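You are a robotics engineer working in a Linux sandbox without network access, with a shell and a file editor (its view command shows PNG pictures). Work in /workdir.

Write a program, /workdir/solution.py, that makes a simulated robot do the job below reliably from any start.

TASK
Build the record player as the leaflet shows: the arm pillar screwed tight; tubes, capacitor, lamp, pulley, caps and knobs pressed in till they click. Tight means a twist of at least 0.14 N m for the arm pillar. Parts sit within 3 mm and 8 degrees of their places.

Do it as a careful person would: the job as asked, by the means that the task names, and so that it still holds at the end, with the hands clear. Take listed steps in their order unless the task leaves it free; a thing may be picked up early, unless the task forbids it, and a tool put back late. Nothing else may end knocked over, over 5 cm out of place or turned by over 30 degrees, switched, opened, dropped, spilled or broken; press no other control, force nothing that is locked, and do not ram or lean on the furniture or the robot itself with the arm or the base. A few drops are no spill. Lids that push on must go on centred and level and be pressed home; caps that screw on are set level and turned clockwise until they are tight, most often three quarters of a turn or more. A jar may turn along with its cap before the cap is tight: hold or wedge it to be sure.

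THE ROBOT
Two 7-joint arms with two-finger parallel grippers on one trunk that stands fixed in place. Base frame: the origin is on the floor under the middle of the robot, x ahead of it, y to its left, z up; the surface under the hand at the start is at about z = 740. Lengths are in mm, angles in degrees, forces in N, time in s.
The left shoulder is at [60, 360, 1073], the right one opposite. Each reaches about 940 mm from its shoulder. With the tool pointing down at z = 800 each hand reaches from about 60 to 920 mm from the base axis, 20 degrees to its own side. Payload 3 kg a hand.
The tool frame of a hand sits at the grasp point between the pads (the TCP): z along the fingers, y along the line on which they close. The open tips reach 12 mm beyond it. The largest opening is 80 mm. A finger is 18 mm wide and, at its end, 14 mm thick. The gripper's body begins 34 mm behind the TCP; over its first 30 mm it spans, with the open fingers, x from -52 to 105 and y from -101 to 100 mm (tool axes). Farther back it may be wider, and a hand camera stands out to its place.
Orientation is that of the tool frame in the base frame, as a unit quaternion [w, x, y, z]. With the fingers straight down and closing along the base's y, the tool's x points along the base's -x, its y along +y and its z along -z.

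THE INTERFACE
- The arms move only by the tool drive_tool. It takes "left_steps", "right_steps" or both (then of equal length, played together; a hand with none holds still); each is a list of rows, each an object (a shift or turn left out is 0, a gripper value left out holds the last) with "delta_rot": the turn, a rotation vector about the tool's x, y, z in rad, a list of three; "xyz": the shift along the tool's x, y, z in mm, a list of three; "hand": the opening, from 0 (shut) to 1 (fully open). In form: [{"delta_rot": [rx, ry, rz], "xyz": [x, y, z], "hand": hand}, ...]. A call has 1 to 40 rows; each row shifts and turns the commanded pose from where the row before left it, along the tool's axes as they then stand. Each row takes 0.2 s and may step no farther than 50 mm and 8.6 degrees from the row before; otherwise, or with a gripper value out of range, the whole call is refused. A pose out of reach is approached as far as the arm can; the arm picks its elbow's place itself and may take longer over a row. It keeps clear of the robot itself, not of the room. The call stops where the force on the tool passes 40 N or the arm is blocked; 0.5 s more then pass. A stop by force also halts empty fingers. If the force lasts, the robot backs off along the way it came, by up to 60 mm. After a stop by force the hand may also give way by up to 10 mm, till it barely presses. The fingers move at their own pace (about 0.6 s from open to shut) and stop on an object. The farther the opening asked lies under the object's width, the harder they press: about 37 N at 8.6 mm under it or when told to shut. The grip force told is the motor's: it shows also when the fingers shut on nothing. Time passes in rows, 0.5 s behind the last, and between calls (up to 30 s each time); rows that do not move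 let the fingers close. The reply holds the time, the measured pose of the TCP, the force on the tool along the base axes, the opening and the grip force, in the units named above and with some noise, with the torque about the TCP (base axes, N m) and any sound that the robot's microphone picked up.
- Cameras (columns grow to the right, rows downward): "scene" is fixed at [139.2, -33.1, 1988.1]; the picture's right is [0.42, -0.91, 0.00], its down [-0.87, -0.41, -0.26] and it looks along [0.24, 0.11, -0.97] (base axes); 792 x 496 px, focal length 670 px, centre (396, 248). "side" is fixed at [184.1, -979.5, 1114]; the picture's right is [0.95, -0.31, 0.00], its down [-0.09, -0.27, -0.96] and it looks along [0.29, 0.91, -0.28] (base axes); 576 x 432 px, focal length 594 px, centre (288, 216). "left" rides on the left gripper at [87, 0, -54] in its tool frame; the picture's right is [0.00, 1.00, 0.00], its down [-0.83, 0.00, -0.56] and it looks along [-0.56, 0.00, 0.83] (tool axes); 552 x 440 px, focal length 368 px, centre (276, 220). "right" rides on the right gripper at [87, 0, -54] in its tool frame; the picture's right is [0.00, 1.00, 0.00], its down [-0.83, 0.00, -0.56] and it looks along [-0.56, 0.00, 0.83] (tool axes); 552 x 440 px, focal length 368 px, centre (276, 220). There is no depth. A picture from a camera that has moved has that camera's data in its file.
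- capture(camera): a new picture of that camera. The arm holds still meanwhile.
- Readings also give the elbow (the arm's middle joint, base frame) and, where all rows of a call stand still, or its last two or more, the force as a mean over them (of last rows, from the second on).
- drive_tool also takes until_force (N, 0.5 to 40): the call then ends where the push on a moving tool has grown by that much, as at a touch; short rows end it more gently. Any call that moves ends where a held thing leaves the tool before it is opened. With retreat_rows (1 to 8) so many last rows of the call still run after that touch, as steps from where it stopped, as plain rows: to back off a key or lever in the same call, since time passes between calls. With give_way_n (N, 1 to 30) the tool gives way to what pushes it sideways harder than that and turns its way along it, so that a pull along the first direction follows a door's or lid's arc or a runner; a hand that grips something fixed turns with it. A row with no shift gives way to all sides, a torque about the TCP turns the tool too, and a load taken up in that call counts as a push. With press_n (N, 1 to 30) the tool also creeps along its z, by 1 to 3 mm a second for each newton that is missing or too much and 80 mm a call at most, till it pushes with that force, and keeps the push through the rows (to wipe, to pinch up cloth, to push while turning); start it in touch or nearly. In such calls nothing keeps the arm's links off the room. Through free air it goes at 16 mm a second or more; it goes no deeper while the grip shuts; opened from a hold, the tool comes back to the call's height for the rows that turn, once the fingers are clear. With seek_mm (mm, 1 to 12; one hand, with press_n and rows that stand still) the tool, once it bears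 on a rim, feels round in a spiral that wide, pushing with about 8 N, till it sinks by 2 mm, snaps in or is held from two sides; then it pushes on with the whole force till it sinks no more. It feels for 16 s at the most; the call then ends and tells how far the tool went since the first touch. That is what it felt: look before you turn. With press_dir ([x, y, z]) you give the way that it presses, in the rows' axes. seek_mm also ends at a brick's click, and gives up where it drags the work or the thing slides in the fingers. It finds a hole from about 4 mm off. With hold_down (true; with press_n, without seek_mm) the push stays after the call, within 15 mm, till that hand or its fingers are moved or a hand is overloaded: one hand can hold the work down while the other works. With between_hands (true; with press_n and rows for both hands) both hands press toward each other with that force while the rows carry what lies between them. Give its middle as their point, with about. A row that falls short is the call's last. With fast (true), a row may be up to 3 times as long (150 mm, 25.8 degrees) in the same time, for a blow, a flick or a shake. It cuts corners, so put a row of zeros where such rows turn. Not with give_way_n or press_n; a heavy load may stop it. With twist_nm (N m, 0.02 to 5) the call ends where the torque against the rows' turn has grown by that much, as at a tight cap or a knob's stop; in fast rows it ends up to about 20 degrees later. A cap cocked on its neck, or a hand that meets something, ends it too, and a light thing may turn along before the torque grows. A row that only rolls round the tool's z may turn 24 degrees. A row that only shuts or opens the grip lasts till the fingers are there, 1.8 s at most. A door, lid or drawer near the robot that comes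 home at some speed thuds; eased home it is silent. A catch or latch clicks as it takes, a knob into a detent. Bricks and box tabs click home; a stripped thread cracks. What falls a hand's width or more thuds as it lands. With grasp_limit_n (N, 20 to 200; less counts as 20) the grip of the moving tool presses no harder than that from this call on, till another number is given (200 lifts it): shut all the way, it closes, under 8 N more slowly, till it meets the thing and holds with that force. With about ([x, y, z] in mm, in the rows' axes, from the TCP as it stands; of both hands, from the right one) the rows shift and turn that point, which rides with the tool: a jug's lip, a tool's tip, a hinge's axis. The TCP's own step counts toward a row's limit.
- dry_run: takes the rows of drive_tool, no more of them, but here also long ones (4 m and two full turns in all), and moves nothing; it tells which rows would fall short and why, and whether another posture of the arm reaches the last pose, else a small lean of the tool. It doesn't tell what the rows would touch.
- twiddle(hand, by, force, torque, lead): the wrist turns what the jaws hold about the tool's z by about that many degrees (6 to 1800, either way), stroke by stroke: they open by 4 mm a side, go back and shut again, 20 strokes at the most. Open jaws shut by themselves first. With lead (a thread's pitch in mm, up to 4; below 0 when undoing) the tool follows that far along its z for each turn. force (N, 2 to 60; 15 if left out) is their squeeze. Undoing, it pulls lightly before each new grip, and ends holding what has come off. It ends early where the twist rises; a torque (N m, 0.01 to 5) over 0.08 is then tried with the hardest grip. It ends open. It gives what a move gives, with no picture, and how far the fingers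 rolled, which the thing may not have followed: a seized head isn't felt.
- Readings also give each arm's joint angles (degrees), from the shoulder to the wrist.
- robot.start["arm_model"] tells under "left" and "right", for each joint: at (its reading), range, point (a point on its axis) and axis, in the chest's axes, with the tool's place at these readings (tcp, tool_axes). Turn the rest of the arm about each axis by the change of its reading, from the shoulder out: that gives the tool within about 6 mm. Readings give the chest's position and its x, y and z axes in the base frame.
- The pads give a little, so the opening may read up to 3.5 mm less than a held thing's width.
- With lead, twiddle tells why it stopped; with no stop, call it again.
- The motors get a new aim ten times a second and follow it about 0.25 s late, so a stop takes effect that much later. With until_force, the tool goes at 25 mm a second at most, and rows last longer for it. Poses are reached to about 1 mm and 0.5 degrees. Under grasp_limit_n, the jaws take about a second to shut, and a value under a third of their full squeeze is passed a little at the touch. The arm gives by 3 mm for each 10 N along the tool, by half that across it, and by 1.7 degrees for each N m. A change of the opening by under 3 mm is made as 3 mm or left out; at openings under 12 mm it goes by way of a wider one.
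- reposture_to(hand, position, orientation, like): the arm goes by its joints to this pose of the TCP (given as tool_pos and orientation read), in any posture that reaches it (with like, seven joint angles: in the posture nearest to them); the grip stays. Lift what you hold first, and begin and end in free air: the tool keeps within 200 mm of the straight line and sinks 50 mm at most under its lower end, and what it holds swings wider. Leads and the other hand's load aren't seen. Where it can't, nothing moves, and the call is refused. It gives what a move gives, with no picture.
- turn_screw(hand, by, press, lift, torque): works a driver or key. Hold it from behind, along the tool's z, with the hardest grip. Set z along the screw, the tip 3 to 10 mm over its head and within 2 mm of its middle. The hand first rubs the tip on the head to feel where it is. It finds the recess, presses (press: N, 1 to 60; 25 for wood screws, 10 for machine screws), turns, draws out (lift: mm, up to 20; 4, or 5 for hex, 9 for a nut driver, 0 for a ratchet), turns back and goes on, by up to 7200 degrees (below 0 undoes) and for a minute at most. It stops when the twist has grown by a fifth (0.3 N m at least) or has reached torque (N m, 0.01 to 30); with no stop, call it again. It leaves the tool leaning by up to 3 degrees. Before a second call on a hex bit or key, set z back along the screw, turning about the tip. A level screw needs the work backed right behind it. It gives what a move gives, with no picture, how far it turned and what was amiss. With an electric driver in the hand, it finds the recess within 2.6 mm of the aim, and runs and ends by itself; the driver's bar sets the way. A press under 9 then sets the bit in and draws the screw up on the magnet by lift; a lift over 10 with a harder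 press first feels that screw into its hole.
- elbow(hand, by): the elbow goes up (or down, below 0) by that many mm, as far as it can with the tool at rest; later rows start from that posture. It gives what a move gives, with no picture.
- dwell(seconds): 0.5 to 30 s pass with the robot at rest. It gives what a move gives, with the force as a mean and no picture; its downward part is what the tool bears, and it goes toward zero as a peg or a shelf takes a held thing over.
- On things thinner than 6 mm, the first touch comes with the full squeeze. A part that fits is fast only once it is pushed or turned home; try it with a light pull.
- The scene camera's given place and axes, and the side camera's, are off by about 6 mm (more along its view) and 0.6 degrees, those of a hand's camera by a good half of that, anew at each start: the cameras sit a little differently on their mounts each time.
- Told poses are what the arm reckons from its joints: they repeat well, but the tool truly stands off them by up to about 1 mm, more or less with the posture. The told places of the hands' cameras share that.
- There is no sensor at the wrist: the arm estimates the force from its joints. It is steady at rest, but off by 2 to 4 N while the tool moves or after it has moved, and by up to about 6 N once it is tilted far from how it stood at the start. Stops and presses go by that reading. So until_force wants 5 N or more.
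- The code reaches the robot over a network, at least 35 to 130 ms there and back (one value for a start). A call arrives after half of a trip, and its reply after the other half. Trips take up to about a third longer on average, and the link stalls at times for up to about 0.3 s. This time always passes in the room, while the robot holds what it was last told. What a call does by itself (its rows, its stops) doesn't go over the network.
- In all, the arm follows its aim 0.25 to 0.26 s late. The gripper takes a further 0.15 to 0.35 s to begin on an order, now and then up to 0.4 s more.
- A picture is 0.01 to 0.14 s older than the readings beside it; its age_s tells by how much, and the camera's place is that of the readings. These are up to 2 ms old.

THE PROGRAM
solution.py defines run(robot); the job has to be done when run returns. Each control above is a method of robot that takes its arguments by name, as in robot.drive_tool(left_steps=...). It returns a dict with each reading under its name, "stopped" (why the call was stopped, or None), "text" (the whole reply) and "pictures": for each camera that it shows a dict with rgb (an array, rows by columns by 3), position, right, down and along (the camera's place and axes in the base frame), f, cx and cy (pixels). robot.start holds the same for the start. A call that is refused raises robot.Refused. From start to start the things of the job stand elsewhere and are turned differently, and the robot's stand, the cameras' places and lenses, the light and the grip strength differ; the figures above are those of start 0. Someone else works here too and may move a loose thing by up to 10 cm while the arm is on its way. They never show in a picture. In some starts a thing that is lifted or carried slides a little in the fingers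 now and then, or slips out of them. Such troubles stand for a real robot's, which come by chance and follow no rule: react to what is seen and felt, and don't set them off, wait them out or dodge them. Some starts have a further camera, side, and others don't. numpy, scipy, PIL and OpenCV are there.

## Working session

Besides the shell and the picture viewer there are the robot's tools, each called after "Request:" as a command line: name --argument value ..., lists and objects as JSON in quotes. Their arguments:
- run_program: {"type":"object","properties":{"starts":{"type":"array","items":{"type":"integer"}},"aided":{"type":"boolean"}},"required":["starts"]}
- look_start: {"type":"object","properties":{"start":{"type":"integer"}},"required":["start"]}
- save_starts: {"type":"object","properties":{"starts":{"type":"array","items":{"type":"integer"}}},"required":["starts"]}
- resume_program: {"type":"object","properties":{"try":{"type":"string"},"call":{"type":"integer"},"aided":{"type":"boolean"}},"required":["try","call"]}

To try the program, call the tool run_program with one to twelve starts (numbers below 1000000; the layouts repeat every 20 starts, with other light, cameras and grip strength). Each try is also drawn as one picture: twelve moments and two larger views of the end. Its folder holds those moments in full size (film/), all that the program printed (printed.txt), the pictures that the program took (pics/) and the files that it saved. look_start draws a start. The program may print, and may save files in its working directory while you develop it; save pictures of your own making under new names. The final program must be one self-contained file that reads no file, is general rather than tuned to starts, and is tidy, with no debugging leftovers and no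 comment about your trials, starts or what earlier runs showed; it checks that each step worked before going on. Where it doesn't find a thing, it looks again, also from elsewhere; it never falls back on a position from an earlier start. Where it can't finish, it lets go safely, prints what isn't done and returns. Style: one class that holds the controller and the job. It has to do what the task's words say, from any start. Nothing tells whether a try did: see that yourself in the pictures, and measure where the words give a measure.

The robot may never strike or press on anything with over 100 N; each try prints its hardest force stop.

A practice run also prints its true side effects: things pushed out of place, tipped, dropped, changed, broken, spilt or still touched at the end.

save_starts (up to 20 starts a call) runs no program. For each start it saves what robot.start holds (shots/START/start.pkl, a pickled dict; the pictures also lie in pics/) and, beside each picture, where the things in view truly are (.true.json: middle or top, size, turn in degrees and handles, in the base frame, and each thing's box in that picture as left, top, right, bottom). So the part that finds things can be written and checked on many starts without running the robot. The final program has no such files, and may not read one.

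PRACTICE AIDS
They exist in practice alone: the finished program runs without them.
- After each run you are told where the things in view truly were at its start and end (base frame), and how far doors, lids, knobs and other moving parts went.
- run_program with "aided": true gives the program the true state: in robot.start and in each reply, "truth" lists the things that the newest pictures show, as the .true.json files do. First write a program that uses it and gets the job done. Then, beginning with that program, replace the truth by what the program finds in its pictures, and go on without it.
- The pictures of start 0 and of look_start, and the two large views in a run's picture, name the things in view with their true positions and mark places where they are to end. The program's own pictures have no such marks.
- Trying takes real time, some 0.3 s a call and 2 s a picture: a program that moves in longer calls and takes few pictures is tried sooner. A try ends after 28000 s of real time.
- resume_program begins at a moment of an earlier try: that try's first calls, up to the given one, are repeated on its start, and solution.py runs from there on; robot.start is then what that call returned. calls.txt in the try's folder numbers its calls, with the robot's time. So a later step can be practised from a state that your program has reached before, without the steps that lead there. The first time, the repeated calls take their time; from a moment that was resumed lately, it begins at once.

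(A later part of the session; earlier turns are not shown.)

```bash
cd /workdir && ls runs/020_start4 | wc -l; cut -c1-210 runs/020_start4/log.txt | grep -v "found\|stock" | head -330
```

```text
291
[34 125 169s] PLAN bearing left 2.35 pitch 45.0 [ 0.  0. 17.] 21.8 [8. 8.] seat
[35 131 208s] recheck bearing 0.55 0.79 [0.2 0.5 0. ] 0.0 2
[36 134 214s] recheck bearing 0.53 0.69 [-0.  -0.4  0. ] -10.0 2
[36 142 224s] at grasp [ 0.3  0.5 -0.2] [ 0.2 -0.1  0.1]
[36 143 226s] grip 21.1 21.8 [ 3.3 -0.6  3.2]
[37 149 233s] slide bearing 0.88 0.0 [ 0.2 -0.2 -1.2] 21.1
[38 152 236s] slide bearing 0.89 0.0 [ 0.2 -0.2 -1.2] 21.1
[38 152 236s] seat 0.85 [-0.4 -0.7  0.1]
[38 161 246s]     down 51.5 False [ 0.2  0.7 53.1] F [3.2 0.1 0.7] w 21.1
[38 162 248s]     down 5.0 True [ 0.8  0.4 49.4] F [ 5.1 -0.8 -5.3] w 21.1
[38 163 250s]     press 12 [ 0.9  0.5 46.4] F [ 0.1  0.5 11.6] w 21.1
[38 164 253s]     press 18 [ 1.2  0.2 37.1] F [-0.9  4.4 14.5] w 21.1
[38 165 255s]     press 18 [ 1.1  0.5 31.8] F [ 1.9  1.9 15.2] w 21.1
[38 166 258s]     press 18 [ 0.8  0.4 25.7] F [ 4.1 -2.2 14.7] w 21.1
[38 167 260s]     press 18 [ 0.9  0.5 19.3] F [ 1.6 -1.6 12.9] w 21.1
[38 168 263s]     press 18 [ 1.1  0.2 12.6] F [ 1.5 -0.7 13.7] w 21.1
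[38 169 266s]     press 18 [0.9 0.5 3.4] F [ 1.4  1.2 13.3] w 21.1
[38 170 268s]     press 18 [ 0.9  0.6 -0.1] F [ 0.3  0.7 16.4] w 21.1
[38 171 269s]     after [ 0.9  0.6 -0.1] F [ 0.3  0.9 16.3] w 21.1
[41 184 284s] inspect bearing 0.71 0.96 h 0.84 aside 0.19 askew 0.46 [65.9 65.7 70.6 23.5 22.2 18.5 14.7 14.  14.5  9.9  7.3  5.3  4.8  4.5  2.7  3.   2.9  1.9  1.8  1.9]
[41 184 284s] PLAN pulley left 1.72 pitch 15.0 [ 0.  0. 17.] 15.8 [8. 8.] seat
[42 189 295s] recheck pulley 0.83 0.95 [0.4 0.5 0. ] -0.0 1
[43 192 302s] recheck pulley 0.8 0.91 [-0.1  0.1  0. ] 0.0 1
[43 204 315s] at grasp [ 0.4  0.1 -0.5] [ 0.1 -0.1  0.1]
[43 205 316s] grip 15.3 15.8 [ 1.5 -1.1  1.5]
[44 212 324s] slide pulley 0.87 0.0 [-0.  -0.3 -0.3] 14.9
[45 215 331s] slide pulley 0.84 0.0 [0.  0.2 0.4] 14.9
[45 215 331s] seat 0.93 [ 0.2 -0.2  0.4]
[45 224 341s]     down 9.0 False [ 0.2 -0.2  9.4] F [ 0.   0.6 -0.7] w 14.9
[45 225 342s]     down 5.0 False [ 0.1 -0.4  5.1] F [-1.4 -2.6  0.4] w 14.9
[45 226 344s]     down -2.0 False [ 0.3 -0.2  0.9] F [-2.8 -1.9  5.4] w 14.9
[45 227 347s]     press 12 [ 0.5 -0.5  0.8] F [-3.3  0.5 11.6] w 14.9
[45 228 349s]     press 18 [ 0.5 -0.6  0.7] F [-5.6  2.2 17.8] w 14.9
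[45 229 352s]     press 24 [-0.1 -0.5 -1.3] F [-7.5  3.5 23.9] w 14.9 heard: snap
[45 230 353s]     after [-0.1 -0.5 -1.3] F [-7.6  3.4 24. ] w 14.9
[46 234 357s]    ! drive_tool stopped in row 2 (left hand): the force on the tool passed its limit at 40 N (the readings are from after the stop); the commanded pose is now the measured one []
[46 234 357s] TROUBLE pulley the hand is held back on its way up
[48 243 367s] PLAN idler wheel left 3.65 pitch 5.0 [ 0.  0. 14.] 41.2 [8. 8.] seat
[49 247 377s] recheck idler wheel 0.79 0.88 [0.2 0.2 0. ] 0.0 1
[50 250 384s] recheck idler wheel 0.83 0.97 [ 0.2 -0.   0. ] 0.0 1
[50 262 398s] at grasp [ 0.1 -0.4  0. ] [-0.1  0.1 -0.2]
[50 263 400s] grip 40.1 41.2 [ 1.1 -1.3 -0.8]
[51 271 411s] slide idler wheel 0.89 0.0 [0.1 0.2 0.7] 40.1
[52 274 417s] slide idler wheel 0.89 0.01 [-0.  -0.   0.3] 40.1
[52 274 417s] seat 0.86 [ 0.1 -0.2  0.3]
[52 283 428s]     down 10.7 False [ 0.4 -0.7 12.4] F [-1.8  1.5  5.2] w 40.1
[52 284 429s]     down 5.0 False [ 0.2 -0.2  3.5] F [ 1.1 -0.1  1.4] w 40.1
[52 285 431s]     down -2.0 False [ 0.2 -0.2  0.1] F [-0.7  1.6  4.4] w 40.1
[52 286 432s]     after [ 0.2 -0.2  0.1] F [-0.6  1.6  4.4] w 40.1
[55 299 446s] inspect idler wheel 0.45 0.91 h 0.73 aside 0.45 askew 2.02 [43.2 44.9 44.2 11.1 10.6  8.3  5.2]
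[55 299 446s] PLAN platter left 0.82 pitch 5.0 [ 0.  0. 32.] 38 [8. 8.] seat
[56 305 457s] recheck platter 0.89 0.99 [0.2 0.  0. ] -0.0 1
[57 308 464s] recheck platter 0.3 0.84 [-0.1  0.   0. ] 0.0 1
[57 320 480s] at grasp [ 0.3  0.4 -0.2] [-0.   0.   0.3]
[57 321 481s] grip 38.0 38 [-1.   0.9  4.6]
[58 327 489s] slide platter 0.97 0.0 [ 0.1 -0.2  0.2] 38.0
[59 330 494s] slide platter 0.97 0.0 [ 0.1 -0.1  0.2] 38.0
[59 330 494s] seat 1.0 [-0.  -0.7  0.1]
[59 339 508s]     down 46.5 False [ 0.5  0.4 46.5] F [ 1.4 -0.5 -2.5] w 38.0
[59 340 512s]     down 5.0 False [ 0.8 -0.1  5.2] F [ 1.  -0.5 -3.4] w 38.0
[59 341 514s]     down -2.0 False [ 0.1 -0.1  0. ] F [1.  2.4 3.3] w 38.0
[59 342 515s]     after [ 0.1 -0.1  0. ] F [2.4 2.  2.4] w 38.0
[62 354 529s] inspect platter 0.51 0.94 h 0.43 aside 0.77 askew 0.38 [50.8 50.8 40.  27.8 20.2 17.4 16.9 16.9 15.4 16.  16.  15.5 14.5 13.8 13.4 12.9 12.8 12.7 12.7]
[62 354 529s] PLAN spindle cap left 1.58 pitch 5.0 [ 0.  0. 16.] 31.8 [8. 8.] seat
[63 358 546s] recheck spindle cap 0.86 0.94 [0.2 0.  0. ] -0.0 1
[64 361 552s] recheck spindle cap 0.86 0.92 [0.2 0.1 0. ] -0.0 1
[64 373 565s] at grasp [ 0.3 -0.4 -0.9] [ 0.2 -0.1 -0.1]
[64 374 567s] grip 31.1 31.8 [ 0.7 -2.   0.1]
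[65 379 574s] slide spindle cap 0.92 0.0 [-0.2  0.3  0.2] 30.8
[66 382 580s] slide spindle cap 0.92 0.0 [-0.1  0.1 -0.2] 30.8
[66 382 580s] seat 0.93 [ 0.3 -0.4  0.2]
[66 391 591s]     down 6.5 False [ 0.3 -0.6  6.9] F [-0.5 -0.9  0.2] w 30.8
[66 392 592s]     down 5.0 False [-0.2  0.2  5. ] F [ 1.7 -0.6  0.5] w 30.8
[66 393 594s]     down -2.0 True [0.  0.3 1.8] F [ 1.3 -3.6  0.7] w 30.8
[66 394 597s]     press 12 [ 0.7 -0.4  1.6] F [-1.8 -1.9 12.3] w 30.8
[66 395 599s]     press 18 [ 0.8 -0.6  1.4] F [-4.6 -0.5 18.5] w 30.8
[66 396 602s]     press 24 [ 0.5 -0.8 -0.2] F [-5.  3. 25.] w 30.6 heard: snap
[66 397 603s]     after [ 0.5 -0.7 -0.2] F [-4.9  2.9 24.8] w 30.6
[67 402 610s] PLAN capacitor right 5.45 pitch 60.0 [ 5.  0. 42.] 31.6 [8. 8.] seat
[68 409 626s] recheck capacitor 0.71 0.8 [-0.5  0.   0. ] -0.79 1
[69 412 633s] recheck capacitor 0.1 0.15 [-0.2 -4.1  0. ] 4.7 1
[69 412 633s] TROUBLE capacitor the capacitor isn't where it was
[71 422 648s] PLAN capacitor right 5.35 pitch -35.0 [-5.  0. 27.] 31.6 [8. 8.] seat
[72 427 658s] recheck capacitor 0.68 0.76 [ 0.2 -0.3  0. ] -0.59 1
[73 430 664s] recheck capacitor 0.72 0.79 [-0.1  0.2  0. ] -0.27 1
[73 442 678s] at grasp [ 0.3 -0.7  0.4] [-0.1 -0.1  0.1]
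[73 443 680s] grip 31.1 31.6 [-0.2  1.9 -0.1]
[74 450 689s] slide capacitor 0.74 0.0 [ 0.7 -1.3  0.8] 31.1
[75 453 696s] slide capacitor 0.79 0.0 [ 0.  -0.   0.6] 31.1
[75 453 696s] seat 0.63 [ 1.5 -0.7  0.8]
[75 462 708s]     down 1.0 True [-0.3  0.8  5.9] F [-2.2  3.6  0.7] w 31.1
[75 463 717s]    ! drive_tool stopped in row 1 (right hand): it sank and bears again, or is held from two sides; the commanded pose is now the measured one ['press_n', 'press_dir', 'seek_mm']
[75 463 717s]     press 12 [-1.6  0.6  3.1] F [-0.9  2.8  0.9] w 31.1 the right tool went since the first touch: [-1.3, 0.1, -2.9]
[75 464 720s]     press 12 [-1.5  0.6  2.9] F [-5.   0.3 11. ] w 31.1
[75 465 722s]     press 18 [-1.   0.8 -0.6] F [-10.8  -1.6  18.3] w 31.0 heard: snap
[75 466 723s]     after [-1.   0.8 -0.6] F [-10.7  -1.5  18.3] w 31.0
[76 471 729s] PLAN tube left 16.03 pitch 90.0 [ 7.  0. 17.] 30.4 [8. 8.] relay
[77 478 758s] recheck tube 0.63 0.69 [0.9 0.9 0. ] -0.51 1
[78 481 764s] recheck tube 0.58 0.64 [-0.8 -0.5  0. ] -0.13 1
[78 493 778s] at grasp [-0.4 -0.6 -0.2] [0.1 0.2 0.1]
[78 494 779s] grip 29.2 30.4 [ 0.3 -0.8  0.7]
[79 501 789s] slide tube 0.6 0.01 [0.3 0.3 0.8] 29.2
[79 504 799s] put down [644.9 370.  757.3] 0.0
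[79 507 804s] PLAN tube left 3.19 pitch -50.0 [-2.5  0.  41. ] 26.6 [8. 8.] seat
[80 514 821s] recheck tube 0.66 0.72 [ 2.1 -1.3  0. ] 0.84 1
[81 517 828s] recheck tube 0.75 0.82 [-0.2  0.1  0. ] -0.28 1
[81 529 841s] at grasp [-0.5 -0.2 -0.4] [-0.1  0.  -0. ]
[81 530 843s] grip 25.9 26.6 [ 2.5 -2.7  1. ]
[82 537 853s] slide tube 0.73 0.0 [-0.4 -0.7  0.2] 25.9
[83 540 860s] slide tube 0.76 0.01 [-0.8 -1.4 -0. ] 25.9
[83 540 860s] seat 0.72 [ 0.4 -0.   0.5]
[83 549 871s]     down 2.0 False [-0.   0.2  2. ] F [ 1.5 -2.9  0. ] w 25.9
[83 550 872s]     down -2.0 False [ 0.1 -0.1  0.9] F [ 0.  -1.4  6.3] w 25.9
[83 551 875s]     press 12 [ 0.2 -0.2  0.7] F [-1.6 -0.9 11. ] w 25.9
[83 552 878s]     press 18 [-0.6 -0.5 -0.2] F [-6.6 -3.  18.8] w 25.9 heard: snap
[83 553 879s]     after [-0.6 -0.6 -0.2] F [-6.  -3.3 18.2] w 25.9
[84 558 885s] PLAN tube left 18.08 pitch -90.0 [-5.  0. 13.] 30.4 [6. 8.] relay
[85 566 902s] recheck tube 0.51 0.64 [-0.5  0.4  0. ] -1.88 2
[86 569 913s] recheck tube 0.55 0.74 [0.5 0.2 0. ] 0.14 1
[86 581 926s] at grasp [-0.5  0.6 -0.3] [ 0.  -0.   0.1]
[86 582 928s] grip 29.2 30.4 [ 2.1 -0.1  0.9]
[87 588 936s] slide tube 0.53 0.0 [-0.2 -0.   1.1] 29.2
[87 591 946s] put down [504.9 370.1 757.3] 0.0
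[87 594 951s] PLAN tube left 3.09 pitch -50.0 [-2.5  0.  41. ] 26.6 [8. 8.] seat
[88 598 958s] recheck tube 0.62 0.68 [ 0.7 -1.1  0. ] 0.43 1
[89 601 965s] recheck tube 0.61 0.69 [0.  0.5 0. ] -0.64 1
[89 613 978s] at grasp [ 0.4  0.1 -0.1] [ 0.  -0.2 -0.2]
[89 614 980s] grip 26.3 26.6 [2.3 0.6 1.1]
[90 620 988s] slide tube 0.68 0.01 [ 0.3  0.5 -0.1] 26.3
[91 623 995s] slide tube 0.65 0.0 [ 0.5  0.9 -0.1] 26.3
[91 623 995s] seat 0.78 [-0.1 -0.2  0.5]
[91 632 1006s]     down 2.0 False [-0.2 -0.8  1.8] F [ 1.6 -1.7  2.5] w 26.3
[91 633 1007s]     down -2.0 False [-0.1 -0.4  0.8] F [ 1.  -4.2 10.1] w 26.3
[91 634 1010s]     press 12 [-0.2 -0.4  0.7] F [ 1.4 -3.1 11.8] w 26.3
[91 635 1012s]     press 18 [-0.4 -1.  -0.2] F [-4.1 -3.5 18. ] w 26.1 heard: snap
[91 636 1014s]     after [-0.4 -1.2 -0.2] F [-3.9 -3.7 17.6] w 26.1
[92 641 1020s] PLAN lamp left 13.65 pitch 55.0 [ 7.   0.  18.6] 18 [8. 8.] seat
[93 647 1045s] recheck lamp 0.63 0.75 [-0.2 -0.9  0. ] -0.34 1
[94 650 1052s] recheck lamp 0.6 0.78 [-0.2 -0.3  0. ] -0.87 1
[94 662 1065s] at grasp [ 0.2  0.4 -0.4] [-0.2  0.  -0.3]
[94 663 1066s] grip 16.6 18 [-0.4 -4.4  1.5]
[95 670 1076s] slide lamp 0.78 0.01 [-0.3 -0.5  2.2] 16.6
[96 673 1084s] slide lamp 0.78 0.0 [-0.2 -0.3  1.8] 16.6
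[96 673 1084s] seat 0.88 [-0.  -0.4  0.1]
[96 682 1094s]     down 3.0 False [-0.3 -0.4  3.4] F [ 2.1 -1.9 -3.1] w 16.6
[99 694 1108s] inspect lamp 0.46 0.9 h 1.66 aside 0.49 askew 0.43 [45.8 45.4 45.6]
[100 700 1120s] seat 0.91 [0.5 0.1 0.1]
[100 711 1133s] top [0.8 0.1 0.5]
[100 712 1136s]     press 12 [ 1.3 -0.4  2.4] F [-1.2  0.4 11.6] w 0.0
[100 713 1138s]     press 18 [ 1.4 -0.5  2.2] F [-0.9  0.8 17.5] w 0.0
[100 714 1141s]     press 24 [ 0.9 -0.5  1.2] F [-5.4  1.8 23.4] w 0.0 heard: snap
[100 715 1142s]     after [ 1.  -0.6  1.2] F [-5.1  1.7 23.4] w 0.0
[100 717 1145s] PLAN transformer right 1.4 pitch 0.0 [ 0.  0. 23.] 34 [8. 8.] seat
[101 724 1160s] recheck transformer 0.72 0.83 [-0.4  0.2  0. ] 0.22 1
[102 727 1166s] recheck transformer 0.69 0.79 [-0.3  0.1  0. ] 0.05 1
[102 739 1180s] at grasp [-0.2 -0.2 -0.7] [0.1 0.2 0.1]
[102 740 1182s] grip 34.0 34 [0.5 1.2 1.5]
[103 745 1188s] slide transformer 0.71 0.01 [ 0.   0.7 -0.8] 34.0
[104 748 1195s] slide transformer 0.78 0.02 [ 0.   0.9 -0.4] 34.0
[104 748 1195s] seat 0.81 [-0.1  0.7  0.3]
[104 757 1206s]     down 0.4 False [ 0.4 -0.1  1. ] F [-0.3  0.6 -0.8] w 34.0
[104 758 1207s]     down -2.0 False [ 0.5 -0.3 -0.2] F [1.6 0.8 3.5] w 34.0
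[104 759 1208s]     after [ 0.4 -0.3 -0.2] F [1.  0.5 3.6] w 34.0
[107 772 1223s] inspect transformer 0.49 0.78 h -0.11 aside 0.88 askew 0.41 [48.8 48.  30.6]
[107 772 1223s] PLAN speed knob right 1.3 pitch 0.0 [ 0.  0. 15.] 27.0 [8. 8.] seat
[108 779 1236s] recheck speed knob 0.7 0.89 [-0.1  0.4  0. ] -0.0 1
[109 782 1242s] recheck speed knob 0.57 0.78 [0.2 0.4 0. ] -0.0 1
[109 794 1256s] at grasp [ 0.1  0.  -0.3] [ 0.1 -0.2 -0. ]
[109 795 1257s] grip 26.3 27.0 [0.6 1.6 1.7]
[110 801 1264s] slide speed knob 0.59 0.0 [ 0.6  0.8 -0.3] 25.9
[111 804 1271s] slide speed knob 0.67 0.0 [-0.3 -0.4 -0.1] 25.9
[111 804 1271s] seat 0.76 [0.1 0.6 0.3]
[111 809 1278s]     down 8.5 False [-0.1  0.2  8.1] F [0.8 2.3 1.6] w 25.9
[111 810 1279s]     down 5.0 False [-0.1 -0.1  5.1] F [-0.3  0.7  0.5] w 25.9
[111 811 1281s]     down -2.0 False [0.5 0.6 1. ] F [0.  1.1 6.5] w 25.9
[111 812 1283s]     press 12 [0.9 0.7 0.9] F [-2.7 -0.7 12.8] w 25.9
[111 813 1286s]     press 18 [0.4 0.4 0. ] F [-4.3 -2.6 18.5] w 25.9 heard: snap
[111 814 1287s]     after [0.4 0.4 0. ] F [-4.6 -2.6 18.5] w 25.9
[112 819 1293s] PLAN control knob right 0.97 pitch 0.0 [ 0.  0. 15.] 23.1 [8. 8.] seat
[113 823 1303s] recheck control knob 0.82 0.88 [-0.2  0.4  0. ] 0.0 1
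[114 826 1310s] recheck control knob 0.79 0.85 [-0.1 -0.2  0. ] -0.0 1
[114 838 1323s] at grasp [ 0.  -0.1 -0.5] [0.1 0.  0.1]
[114 839 1324s] grip 22.1 23.1 [0.6 0.4 1.2]
[115 844 1331s] slide control knob 0.5 0.02 [ 1.6  1.3 -1.2] 22.1
[116 847 1338s] slide control knob 0.53 0.11 [10.2  8.5 -5.9] 22.1
[116 847 1338s] TROUBLE control knob the control knob has slid in the fingers
[117 853 1347s] slide control knob 0.47 0.1 [ 7.5 -8.9  5. ] 22.1
[117 856 1358s] put down [ 544.4 -389.9  740. ] 0.0
[119 867 1372s] PLAN control knob right 1.08 pitch 5.0 [ 0.  0. 16.] 23.1 [8. 8.] seat
[120 872 1382s] recheck control knob 0.89 0.93 [-0.1  0.4  0. ] -0.0 1
[121 875 1388s] recheck control knob 0.83 0.87 [ 0.2 -0.2  0. ] -0.0 1
[121 887 1402s] at grasp [-0.2  0.  -0.2] [0.1 0.4 0.1]
[121 888 1403s] grip 22.1 23.1 [-0.2  0.5  1.9]
[122 894 1411s] slide control knob 0.65 0.0 [ 0.8 -0.5 -0.8] 22.1
[123 897 1417s] slide control knob 0.61 0.0 [ 0.3 -0.2 -0.2] 22.1
[123 897 1417s] seat 0.89 [0.2 0.5 0.1]
[123 906 1428s]     down 8.5 False [0.5 0.3 8.8] F [-0.9  0.6  1.3] w 22.1
[123 907 1429s]     down 5.0 False [-0.  -0.1  4.5] F [0.4 0.9 0.7] w 22.1
[123 908 1430s]     down -2.0 False [0.8 0.1 1.2] F [-1.5  0.4  5.4] w 22.1
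[123 909 1433s]     press 12 [ 0.4 -0.2 -0.1] F [-4.2 -0.9 11.8] w 22.1 heard: snap
[123 910 1434s]     after [ 0.4 -0.2 -0.1] F [-4.4 -1.1 12.1] w 22.1
[124 915 1440s] PLAN control knob right 1.55 pitch 10.0 [ 0.  0. 17.] 23.1 [8. 8.] seat
[125 919 1446s] recheck control knob 0.91 0.95 [ 9.9 -9.2  0. ] -0.0 2
[125 919 1446s] PLAN control knob right 1.41 pitch 5.0 [ 0.  0. 16.] 23.1 [8. 8.] seat
[126 923 1452s] recheck control knob 0.85 0.9 [-0.  -0.2  0. ] -0.0 1
[127 926 1458s] recheck control knob 0.88 0.93 [0.3 0.1 0. ] 0.0 1
[127 938 1472s] at grasp [-0.1 -0.   0.1] [-0.  -0.1  0.1]
[127 939 1473s] grip 22.1 23.1 [-0.8  0.8 -0.2]
[128 944 1479s] slide control knob 0.6 0.0 [ 0.6  0.7 -0.8] 22.1
[129 947 1486s] slide control knob 0.52 0.09 [ 7.9  9.3 -6.9] 22.1
[129 947 1486s] seat 0.83 [-0.4  0.5  0.2]
[129 956 1496s]     down 8.5 False [0.7 0.2 9.1] F [2.  1.1 1.9] w 22.0
[129 957 1497s]     down 5.0 False [0.6 0.1 5.2] F [ 4.8 -0.3  1.9] w 22.0
[129 958 1500s]     down -2.0 True [0.6 0.2 1.1] F [4.  3.  1.2] w 22.0
[129 959 1502s]     press 12 [0.9 0.8 1. ] F [ 2.   0.2 11.4] w 22.0
[129 960 1505s]     press 18 [1.2 0.9 0.8] F [ 0.3 -1.3 17.8] w 22.0
[129 961 1507s]     press 24 [ 1.1  0.5 -0.7] F [-1.4 -4.5 24.1] w 22.0 heard: snap
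[129 962 1508s]     after [ 1.1  0.6 -0.7] F [-0.9 -4.  22.3] w 22.0
[130 967 1514s] PLAN arm pillar right 3.93 pitch -45.0 [-5.   0.  17.5] 26.8 [8. 8.] seat
[131 972 1524s] recheck arm pillar 0.57 0.65 [-1.1 -0.1  0. ] 0.15 1
[132 975 1531s] recheck arm pillar 0.48 0.58 [ 0.9 -0.8  0. ] -1.36 2
[132 987 1545s] at grasp [0.4 0.1 0.5] [-0.   0.2  0. ]
[132 988 1546s] grip 26.1 26.8 [1.8 1.5 0.5]
[133 995 1557s] slide arm pillar 0.59 0.12 [-9.  10.9  1.4] 25.9
[133 995 1557s] TROUBLE arm pillar the arm pillar has slid in the fingers
[134 1000 1564s] slide arm pillar 0.7 0.06 [-0.3 -1.5  4.8] 25.9
[134 1003 1574s] put down [ 744.4 -390.1  753.3] 0.0
[136 1013 1585s] PLAN arm pillar right 3.24 pitch -45.0 [-5.   0.  17.5] 26.8 [8. 8.] seat
[137 1018 1592s] recheck arm pillar 0.62 0.7 [-13.6 -14.3   0. ] -5.08 2
[137 1018 1592s] PLAN arm pillar right 3.22 pitch -45.0 [-5.   0.  17.5] 26.8 [8. 8.] seat
[138 1022 1598s] recheck arm pillar 0.64 0.73 [-0.4  0.3  0. ] -0.64 1
[139 1025 1605s] recheck arm pillar 0.6 0.69 [ 0.1 -0.1  0. ] -0.47 1
[139 1037 1618s] at grasp [ 0.4  0.3 -0.3] [-0.1  0.  -0.2]
[139 1038 1620s] grip 26.1 26.8 [ 0.4 -1.5  0.9]
[140 1045 1629s] slide arm pillar 0.61 0.02 [ 0.1 -0.6  0.1] 26.1
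[141 1048 1635s] slide arm pillar 0.74 0.0 [ 0.1 -0.3 -0.4] 26.1
[141 1048 1635s] seat 0.65 [-0.5  1.  -0. ]
[141 1053 1643s]     down 8.3 False [ 0.1 -0.2  8.1] F [ 0.7  2.4 -1.4] w 26.1
[141 1054 1644s]     down 5.0 True [ 0.2 -0.4  4.9] F [ 0.4  1.7 -1.1] w 26.1
[141 1055 1646s]     press 12 [ 0.2 -0.4  4.9] F [-3.8 -0.6 13. ] w 26.1
[141 1056 1648s]     after [ 0.2 -0.4  4.9] F [-3.5 -0.7 12.8] w 26.1
[144 1069 1663s] inspect arm pillar 0.39 0.76 h 3.84 aside 0.48 askew 0.23 [37.3 38.5 37.9 27.2 25.6 18.9]
[145 1075 1673s] seat 0.83 [-0.1 -0.1  0.2]
[145 1086 1748s]     twiddle [-0.1  0.4 -3.5] F [-0.4 -0.9 -1.2] w 40.7 fingers rolled: 900.0 strokes: 7
[145 1087 1773s]     twiddle [-0.3 -0.1 -4. ] F [ 0.1  0.8 -1.5] w 40.1 fingers rolled: 174.0 strokes: 4 stopped: the twist at the wrist rose to the torque asked for
[147 1096 1784s] inspect arm pillar 0.46 0.88 h 0.96 aside 0.78 askew 0.39 [45.5 45.1 26.4 21.7 16.6 17.7]
[147 1096 1784s] PLAN arm rest left 2.46 pitch 30.0 [ 0.   0.  29.5] 14 [8. 8.] seat
[148 1102 1796s] recheck arm rest 0.67 0.84 [-0.6 -0.7  0. ] -3.01 1
[149 1105 1803s] recheck arm rest 0.55 0.79 [-0.2 -0.   0. ] -0.16 1
[149 1117 1816s] at grasp [ 0.2  0.2 -0.5] [ 0.1 -0.  -0. ]
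[149 1118 1818s] grip 14.0 14 [-0.3 -0.4  1.2]
[150 1124 1826s] slide arm rest 0.76 0.05 [-0.  -1.5 -3.5] 14.0
[151 1127 1832s] slide arm rest 0.65 0.0 [-0.   0.5  0.4] 14.0
[151 1127 1832s] seat 0.96 [ 0.3 -0.4  0. ]
[151 1136 1843s]     down 4.0 False [ 0.2 -0.5  3.7] F [ 1.4 -0.5 -1. ] w 14.0
[151 1137 1845s]     down -2.0 False [ 0.2  0.2 -0. ] F [1.9 1.  3.4] w 14.0
[151 1138 1846s]     after [ 0.5  0.  -0. ] F [3.1 2.  3.6] w 14.0
[154 1150 1860s] inspect arm rest 0.23 0.73 h 0.67 aside 0.55 askew 0.49 [22.7 22.4 11.8 11.6]
[154 1150 1860s] PLAN tone arm right 2.39 pitch 5.0 [  0. -30.  14.] 12 [8. 8.] seat
[155 1156 1882s] recheck tone arm 0.89 0.93 [0.  0.3 0. ] 0.06 1
[156 1159 1889s] recheck tone arm 0.86 0.92 [ 0.6 -0.3  0. ] -0.02 1
[156 1171 1902s] at grasp [-0.2 -0.  -0.1] [-0.1  0.   0.2]
[156 1172 1903s] grip 11.2 12 [0.  0.8 1.7]
[157 1177 1909s] slide tone arm 0.53 0.0 [ 0.4 -0.   0.3] 11.2
[158 1180 1915s] slide tone arm 0.62 0.0 [-0.9 -0.   0.8] 11.2
[158 1180 1915s] seat 0.92 [-0.5  0.8  0.1]
[158 1189 1926s]     down 18.0 False [ 0.  -0.3 18.3] F [-0.3  0.8  0.3] w 11.2
[158 1190 1927s]     down 5.0 False [ 0.2 -0.2  4.1] F [-1.   0.7 -0.1] w 11.2
[158 1191 1929s]     down -2.0 False [ 0.2 -0.3 -0. ] F [ 1.1 -2.   2.3] w 11.2
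[158 1192 1930s]     after [ 0.2 -0.2 -0. ] F [ 0.9 -2.3  2.6] w 11.2
[161 1206 1948s] inspect tone arm 0.45 0.62 h 1.24 aside 1.39 askew 0.66 [44.6 45.  45.1 28.9 13.5 14.4 13.2 13.  15.5]
[161 1206 1948s] PLAN counterweight left 0.94 pitch 5.0 [ 0.  0. 14.] 24 [8. 8.] seat
[162 1213 1964s] recheck counterweight 0.78 0.93 [ 0.4 -0.8  0. ] -0.0 1
[163 1216 1971s] recheck counterweight 0.82 0.95 [-0.2 -0.4  0. ] -0.0 1
[163 1224 1981s] at grasp [ 0.1 -0.4  0.7] [ 0.3 -0.2  0. ]
[163 1225 1982s] grip 22.5 24 [ 2.5 -0.3  0.8]
[164 1231 1990s] slide counterweight 0.85 0.0 [-1.5 -0.5 -0.9] 22.5
[165 1234 1996s] slide counterweight 0.84 0.0 [-1.1 -0.4 -0.5] 22.5
[165 1234 1996s] seat 0.57 [-1.3 -0.1  0. ]
[165 1243 2007s]     down 13.5 False [ 0.9  0.3 13.7] F [ 2.1 -0.7  0.1] w 22.5
[165 1244 2008s]     down 5.0 False [-0.4 -0.6  5.7] F [ 0.8 -0.1  0. ] w 22.5
[165 1245 2010s]     down -2.0 False [0.3 0.3 0.2] F [1.5 0.1 5.3] w 21.8
[165 1246 2012s]     after [0.4 0.3 0.2] F [1.8 0.  5.3] w 21.8
[168 1259 2028s] inspect counterweight 0.6 0.81 h 2.89 aside 1.3 askew 0.82 [59.  59.9 60.2 33.  20.2 19.4 18.4 12.6]
[169 1267 2045s] seat 0.59 [-1.3  0.1  0. ]
[169 1278 2058s] top [ 0.1  0.2 -0.7]
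[169 1279 2061s]     press 12 [1.7 0.6 0.9] F [ 1.4 -1.4 12. ] w 11.9
[169 1280 2064s]     press 18 [1.9 0.3 0.8] F [ 0.6 -1.7 18.3] w 12.1
[169 1281 2066s]     press 24 [2.  0.2 0.7] F [-0.7 -3.6 23.3] w 12.1
[169 1282 2067s]     after [2.1 0.2 0.7] F [-0.5 -3.5 23.5] w 12.1
[171 1291 2078s] inspect counterweight 0.54 0.83 h 2.21 aside 1.41 askew 1.23 [54.3 54.  54.  26.  20.9 18.4 19.4 15.8]
[171 1291 2078s] TROUBLE counterweight the counterweight isn't on its seat
[173 1299 2089s] PLAN counterweight right 0.56 pitch 5.0 [ 0.  0. 11.] 24 [8. 8.] seat
[174 1303 2096s] recheck counterweight 0.62 0.83 [-0.2  0.3  0. ] -0.15 1
[175 1306 2103s] recheck counterweight 0.59 0.83 [ 0.1 -0.   0. ] 1.15 1
[175 1318 2116s] at grasp [ 0.2 -0.1 -0.1] [-0.1 -0.2  0.1]
[175 1319 2118s] grip 23.0 24 [-0.3 -1.   1.6]
[176 1324 2123s] slide counterweight 0.84 0.01 [ 0.6  0.  -0.6] 23.0
[177 1327 2129s] slide counterweight 0.84 0.01 [ 1.2 -0.  -1.1] 23.0
[177 1327 2129s] seat 0.7 [-0.9  0.8  0. ]
[177 1330 2135s]     down 13.5 False [ 0.5 -0.3 14. ] F [-0.3 -0.2  2. ] w 23.0
[177 1331 2136s]     down 5.0 False [-0.1  0.5  5.1] F [ 0.2 -0.2 -0.6] w 23.0
[177 1332 2139s]     down -2.0 False [ 0.3 -0.4  0.3] F [1.8 1.3 3.7] w 22.9
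[177 1333 2140s]     after [ 0.3 -0.5  0.2] F [1.9 1.1 3.3] w 22.9
[180 1345 2154s] inspect counterweight 0.6 0.86 h 2.57 aside 1.86 askew 1.2 [59.9 60.2 59.2 25.3 24.3 21.5 19.7 16.6]
[181 1350 2163s] seat 0.54 [-0.8  0.9  0. ]
[181 1361 2177s] top [ 0.7  0.6 -0.5]
[181 1362 2179s]     press 12 [2.2 0.8 0.5] F [ 2.1  0.2 11.5] w 12.8
[181 1363 2180s]     after [2.2 0.8 0.5] F [ 2.2  0.1 11.6] w 12.8
[183 1372 2191s] inspect counterweight 0.6 0.84 h 2.71 aside 1.82 askew 0.96 [57.9 58.4 59.7 27.7 23.3 19.8 19.6 15.9]
[183 1372 2191s] TROUBLE counterweight the counterweight isn't on its seat
[185 1379 2201s] PLAN counterweight right 0.53 pitch 5.0 [ 0.  0. 11.] 24 [8. 8.] seat
[186 1383 2208s] recheck counterweight 0.62 0.82 [-0.3  0.4  0. ] -0.33 1
[187 1386 2215s] recheck counterweight 0.53 0.75 [ 0.1 -0.   0. ] 0.53 2
[187 1398 2228s] at grasp [0.  0.5 0.5] [-0.  -0.  -0.3]
[187 1399 2230s] grip 23.4 24 [0.1 0.2 1. ]
[187 1401 2233s]    ! drive_tool stopped in row 5 (right hand): the held thing left the tool; the commanded pose is now the measured one []
[187 1401 2233s] TROUBLE counterweight the counterweight slipped out of the fingers
[189 1409 2242s] PLAN counterweight right 3.93 pitch -45.0 [-5.  0. 10.] 24 [8. 8.] seat
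[190 1413 2254s] recheck counterweight 0.48 0.82 [-82.6   2.9   0. ] -5.33 5
[190 1413 2254s] PLAN counterweight right 3.93 pitch -45.0 [-5.  0. 10.] 24 [8. 8.] seat
[191 1417 2261s] recheck counterweight 0.18 0.31 [ 8.1 21.1  0. ] -177.23 1
[191 1417 2261s] TROUBLE counterweight the counterweight isn't where it was
[211 1486 2343s] PLAN counterweight right 3.98 pitch -45.0 [-5.  0. 10.] 24 [8. 8.] seat
[212 1491 2368s] recheck counterweight 0.45 0.74 [-47.6 -30.8   0. ] -2.98 3
[212 1491 2368s] PLAN counterweight right 3.98 pitch -45.0 [-5.  0. 10.] 24 [8. 8.] seat
[213 1495 2374s] recheck counterweight 0.33 0.46 [1.1 0.2 0. ] -7.16 2
[213 1495 2374s] PLAN counterweight right 3.96 pitch -45.0 [-5.  0. 10.] 24 [8. 8.] seat
[214 1499 2380s] recheck counterweight 0.34 0.47 [-17.1  13.1   0. ] -73.33 3
[214 1499 2380s] PLAN counterweight right 3.99 pitch -45.0 [-5.  0. 10.] 24 [8. 8.] seat
```

```bash
cd /workdir && ls runs/020_start4 | grep -v shot_ ; sed -n 226,240p runs/020_start4/calls.txt | cut -c1-300; cat runs/020_start4/printed.txt | cut -c1-200 | head -30; cut -c1-210 runs/020_start4/log.txt | tail -30
```

```text
calls.txt
film
film.png
log.txt
pics
printed.txt
solution.py
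start.pkl
226 344.0 s drive_tool
227 346.6 s drive_tool
228 349.1 s drive_tool
229 351.7 s drive_tool
230 352.8 s drive_tool
231 353.8 s drive_tool
232 353.9 s capture
233 355.9 s drive_tool
234 356.8 s drive_tool
235 358.6 s drive_tool
236 360.1 s drive_tool
237 361.8 s reposture_to
238 362.8 s drive_tool
239 362.9 s capture
240 364.8 s reposture_to
pulley: the hand is held back on its way up
capacitor: the capacitor isn't where it was
control knob: the control knob has slid in the fingers
arm pillar: the arm pillar has slid in the fingers
counterweight: the counterweight isn't on its seat
counterweight: the counterweight isn't on its seat
counterweight: the counterweight slipped out of the fingers
counterweight: the counterweight isn't where it was
counterweight: the counterweight isn't where it was
counterweight: the counterweight isn't where it was
counterweight: the counterweight isn't where it was
counterweight: the counterweight isn't where it was
Not done: the counterweight isn't where it was; not fitted: counterweight, pivot cap
[212 1491 2368s] recheck counterweight 0.45 0.74 [-47.6 -30.8   0. ] -2.98 3
[212 1491 2368s] PLAN counterweight right 3.98 pitch -45.0 [-5.  0. 10.] 24 [8. 8.] seat
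[213 1495 2374s] recheck counterweight 0.33 0.46 [1.1 0.2 0. ] -7.16 2
[213 1495 2374s] PLAN counterweight right 3.96 pitch -45.0 [-5.  0. 10.] 24 [8. 8.] seat
[214 1499 2380s] recheck counterweight 0.34 0.47 [-17.1  13.1   0. ] -73.33 3
[214 1499 2380s] PLAN counterweight right 3.99 pitch -45.0 [-5.  0. 10.] 24 [8. 8.] seat
[215 1503 2387s] recheck counterweight 0.21 0.35 [-1.9 -1.   0. ] -3.76 1
[215 1503 2387s] TROUBLE counterweight the counterweight isn't where it was
[217 1509 2393s] stock 2 missing ['counterweight']
[235 1572 2466s] found counterweight [240.2  26.9 752. ] [-1.  0.  0.] 0.61
[235 1572 2466s] stock 18 missing []
[235 1572 2466s] PLAN counterweight left 4.51 pitch -45.0 [-5.  0. 14.] 24 [8. 8.] seat
[236 1579 2496s] recheck counterweight 0.23 0.45 [-54.5 -15.    0. ] -162.2 2
[236 1579 2496s] TROUBLE counterweight the counterweight isn't where it was
[238 1585 2503s] stock 2 missing ['counterweight']
[256 1646 2575s] found counterweight [235.7  25.  752. ] [-1.  0.  0.] 0.6
[256 1646 2575s] stock 18 missing []
[256 1646 2575s] PLAN counterweight right 4.99 pitch -45.0 [-5.  0. 10.] 24 [8. 8.] seat
[257 1651 2604s] recheck counterweight 0.28 0.52 [-49.9 -15.1   0. ] -171.58 2
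[257 1651 2604s] TROUBLE counterweight the counterweight isn't where it was
[259 1658 2613s] stock 2 missing ['counterweight']
[277 1721 2689s] found counterweight [244.5  13.6 752. ] [-1.  0.  0.] 0.61
[277 1721 2689s] stock 18 missing []
[277 1721 2689s] PLAN counterweight right 3.98 pitch -45.0 [-5.  0. 10.] 24 [8. 8.] seat
[278 1726 2716s] recheck counterweight 0.48 0.72 [-44.5 -29.2   0. ] -2.53 3
[278 1726 2716s] PLAN counterweight right 3.98 pitch -45.0 [-5.  0. 10.] 24 [8. 8.] seat
[279 1730 2723s] recheck counterweight 0.39 0.6 [-22.9   0.1   0. ] -81.33 3
[279 1730 2723s] PLAN counterweight right 4.65 pitch 60.0 [ 5.  0. 15.] 24 [8.  4.5] seat
[280 1737 2736s] recheck counterweight 0.24 0.43 [ 1.9 -3.1  0. ] 0.68 1
[280 1737 2736s] TROUBLE counterweight the counterweight isn't where it was
```

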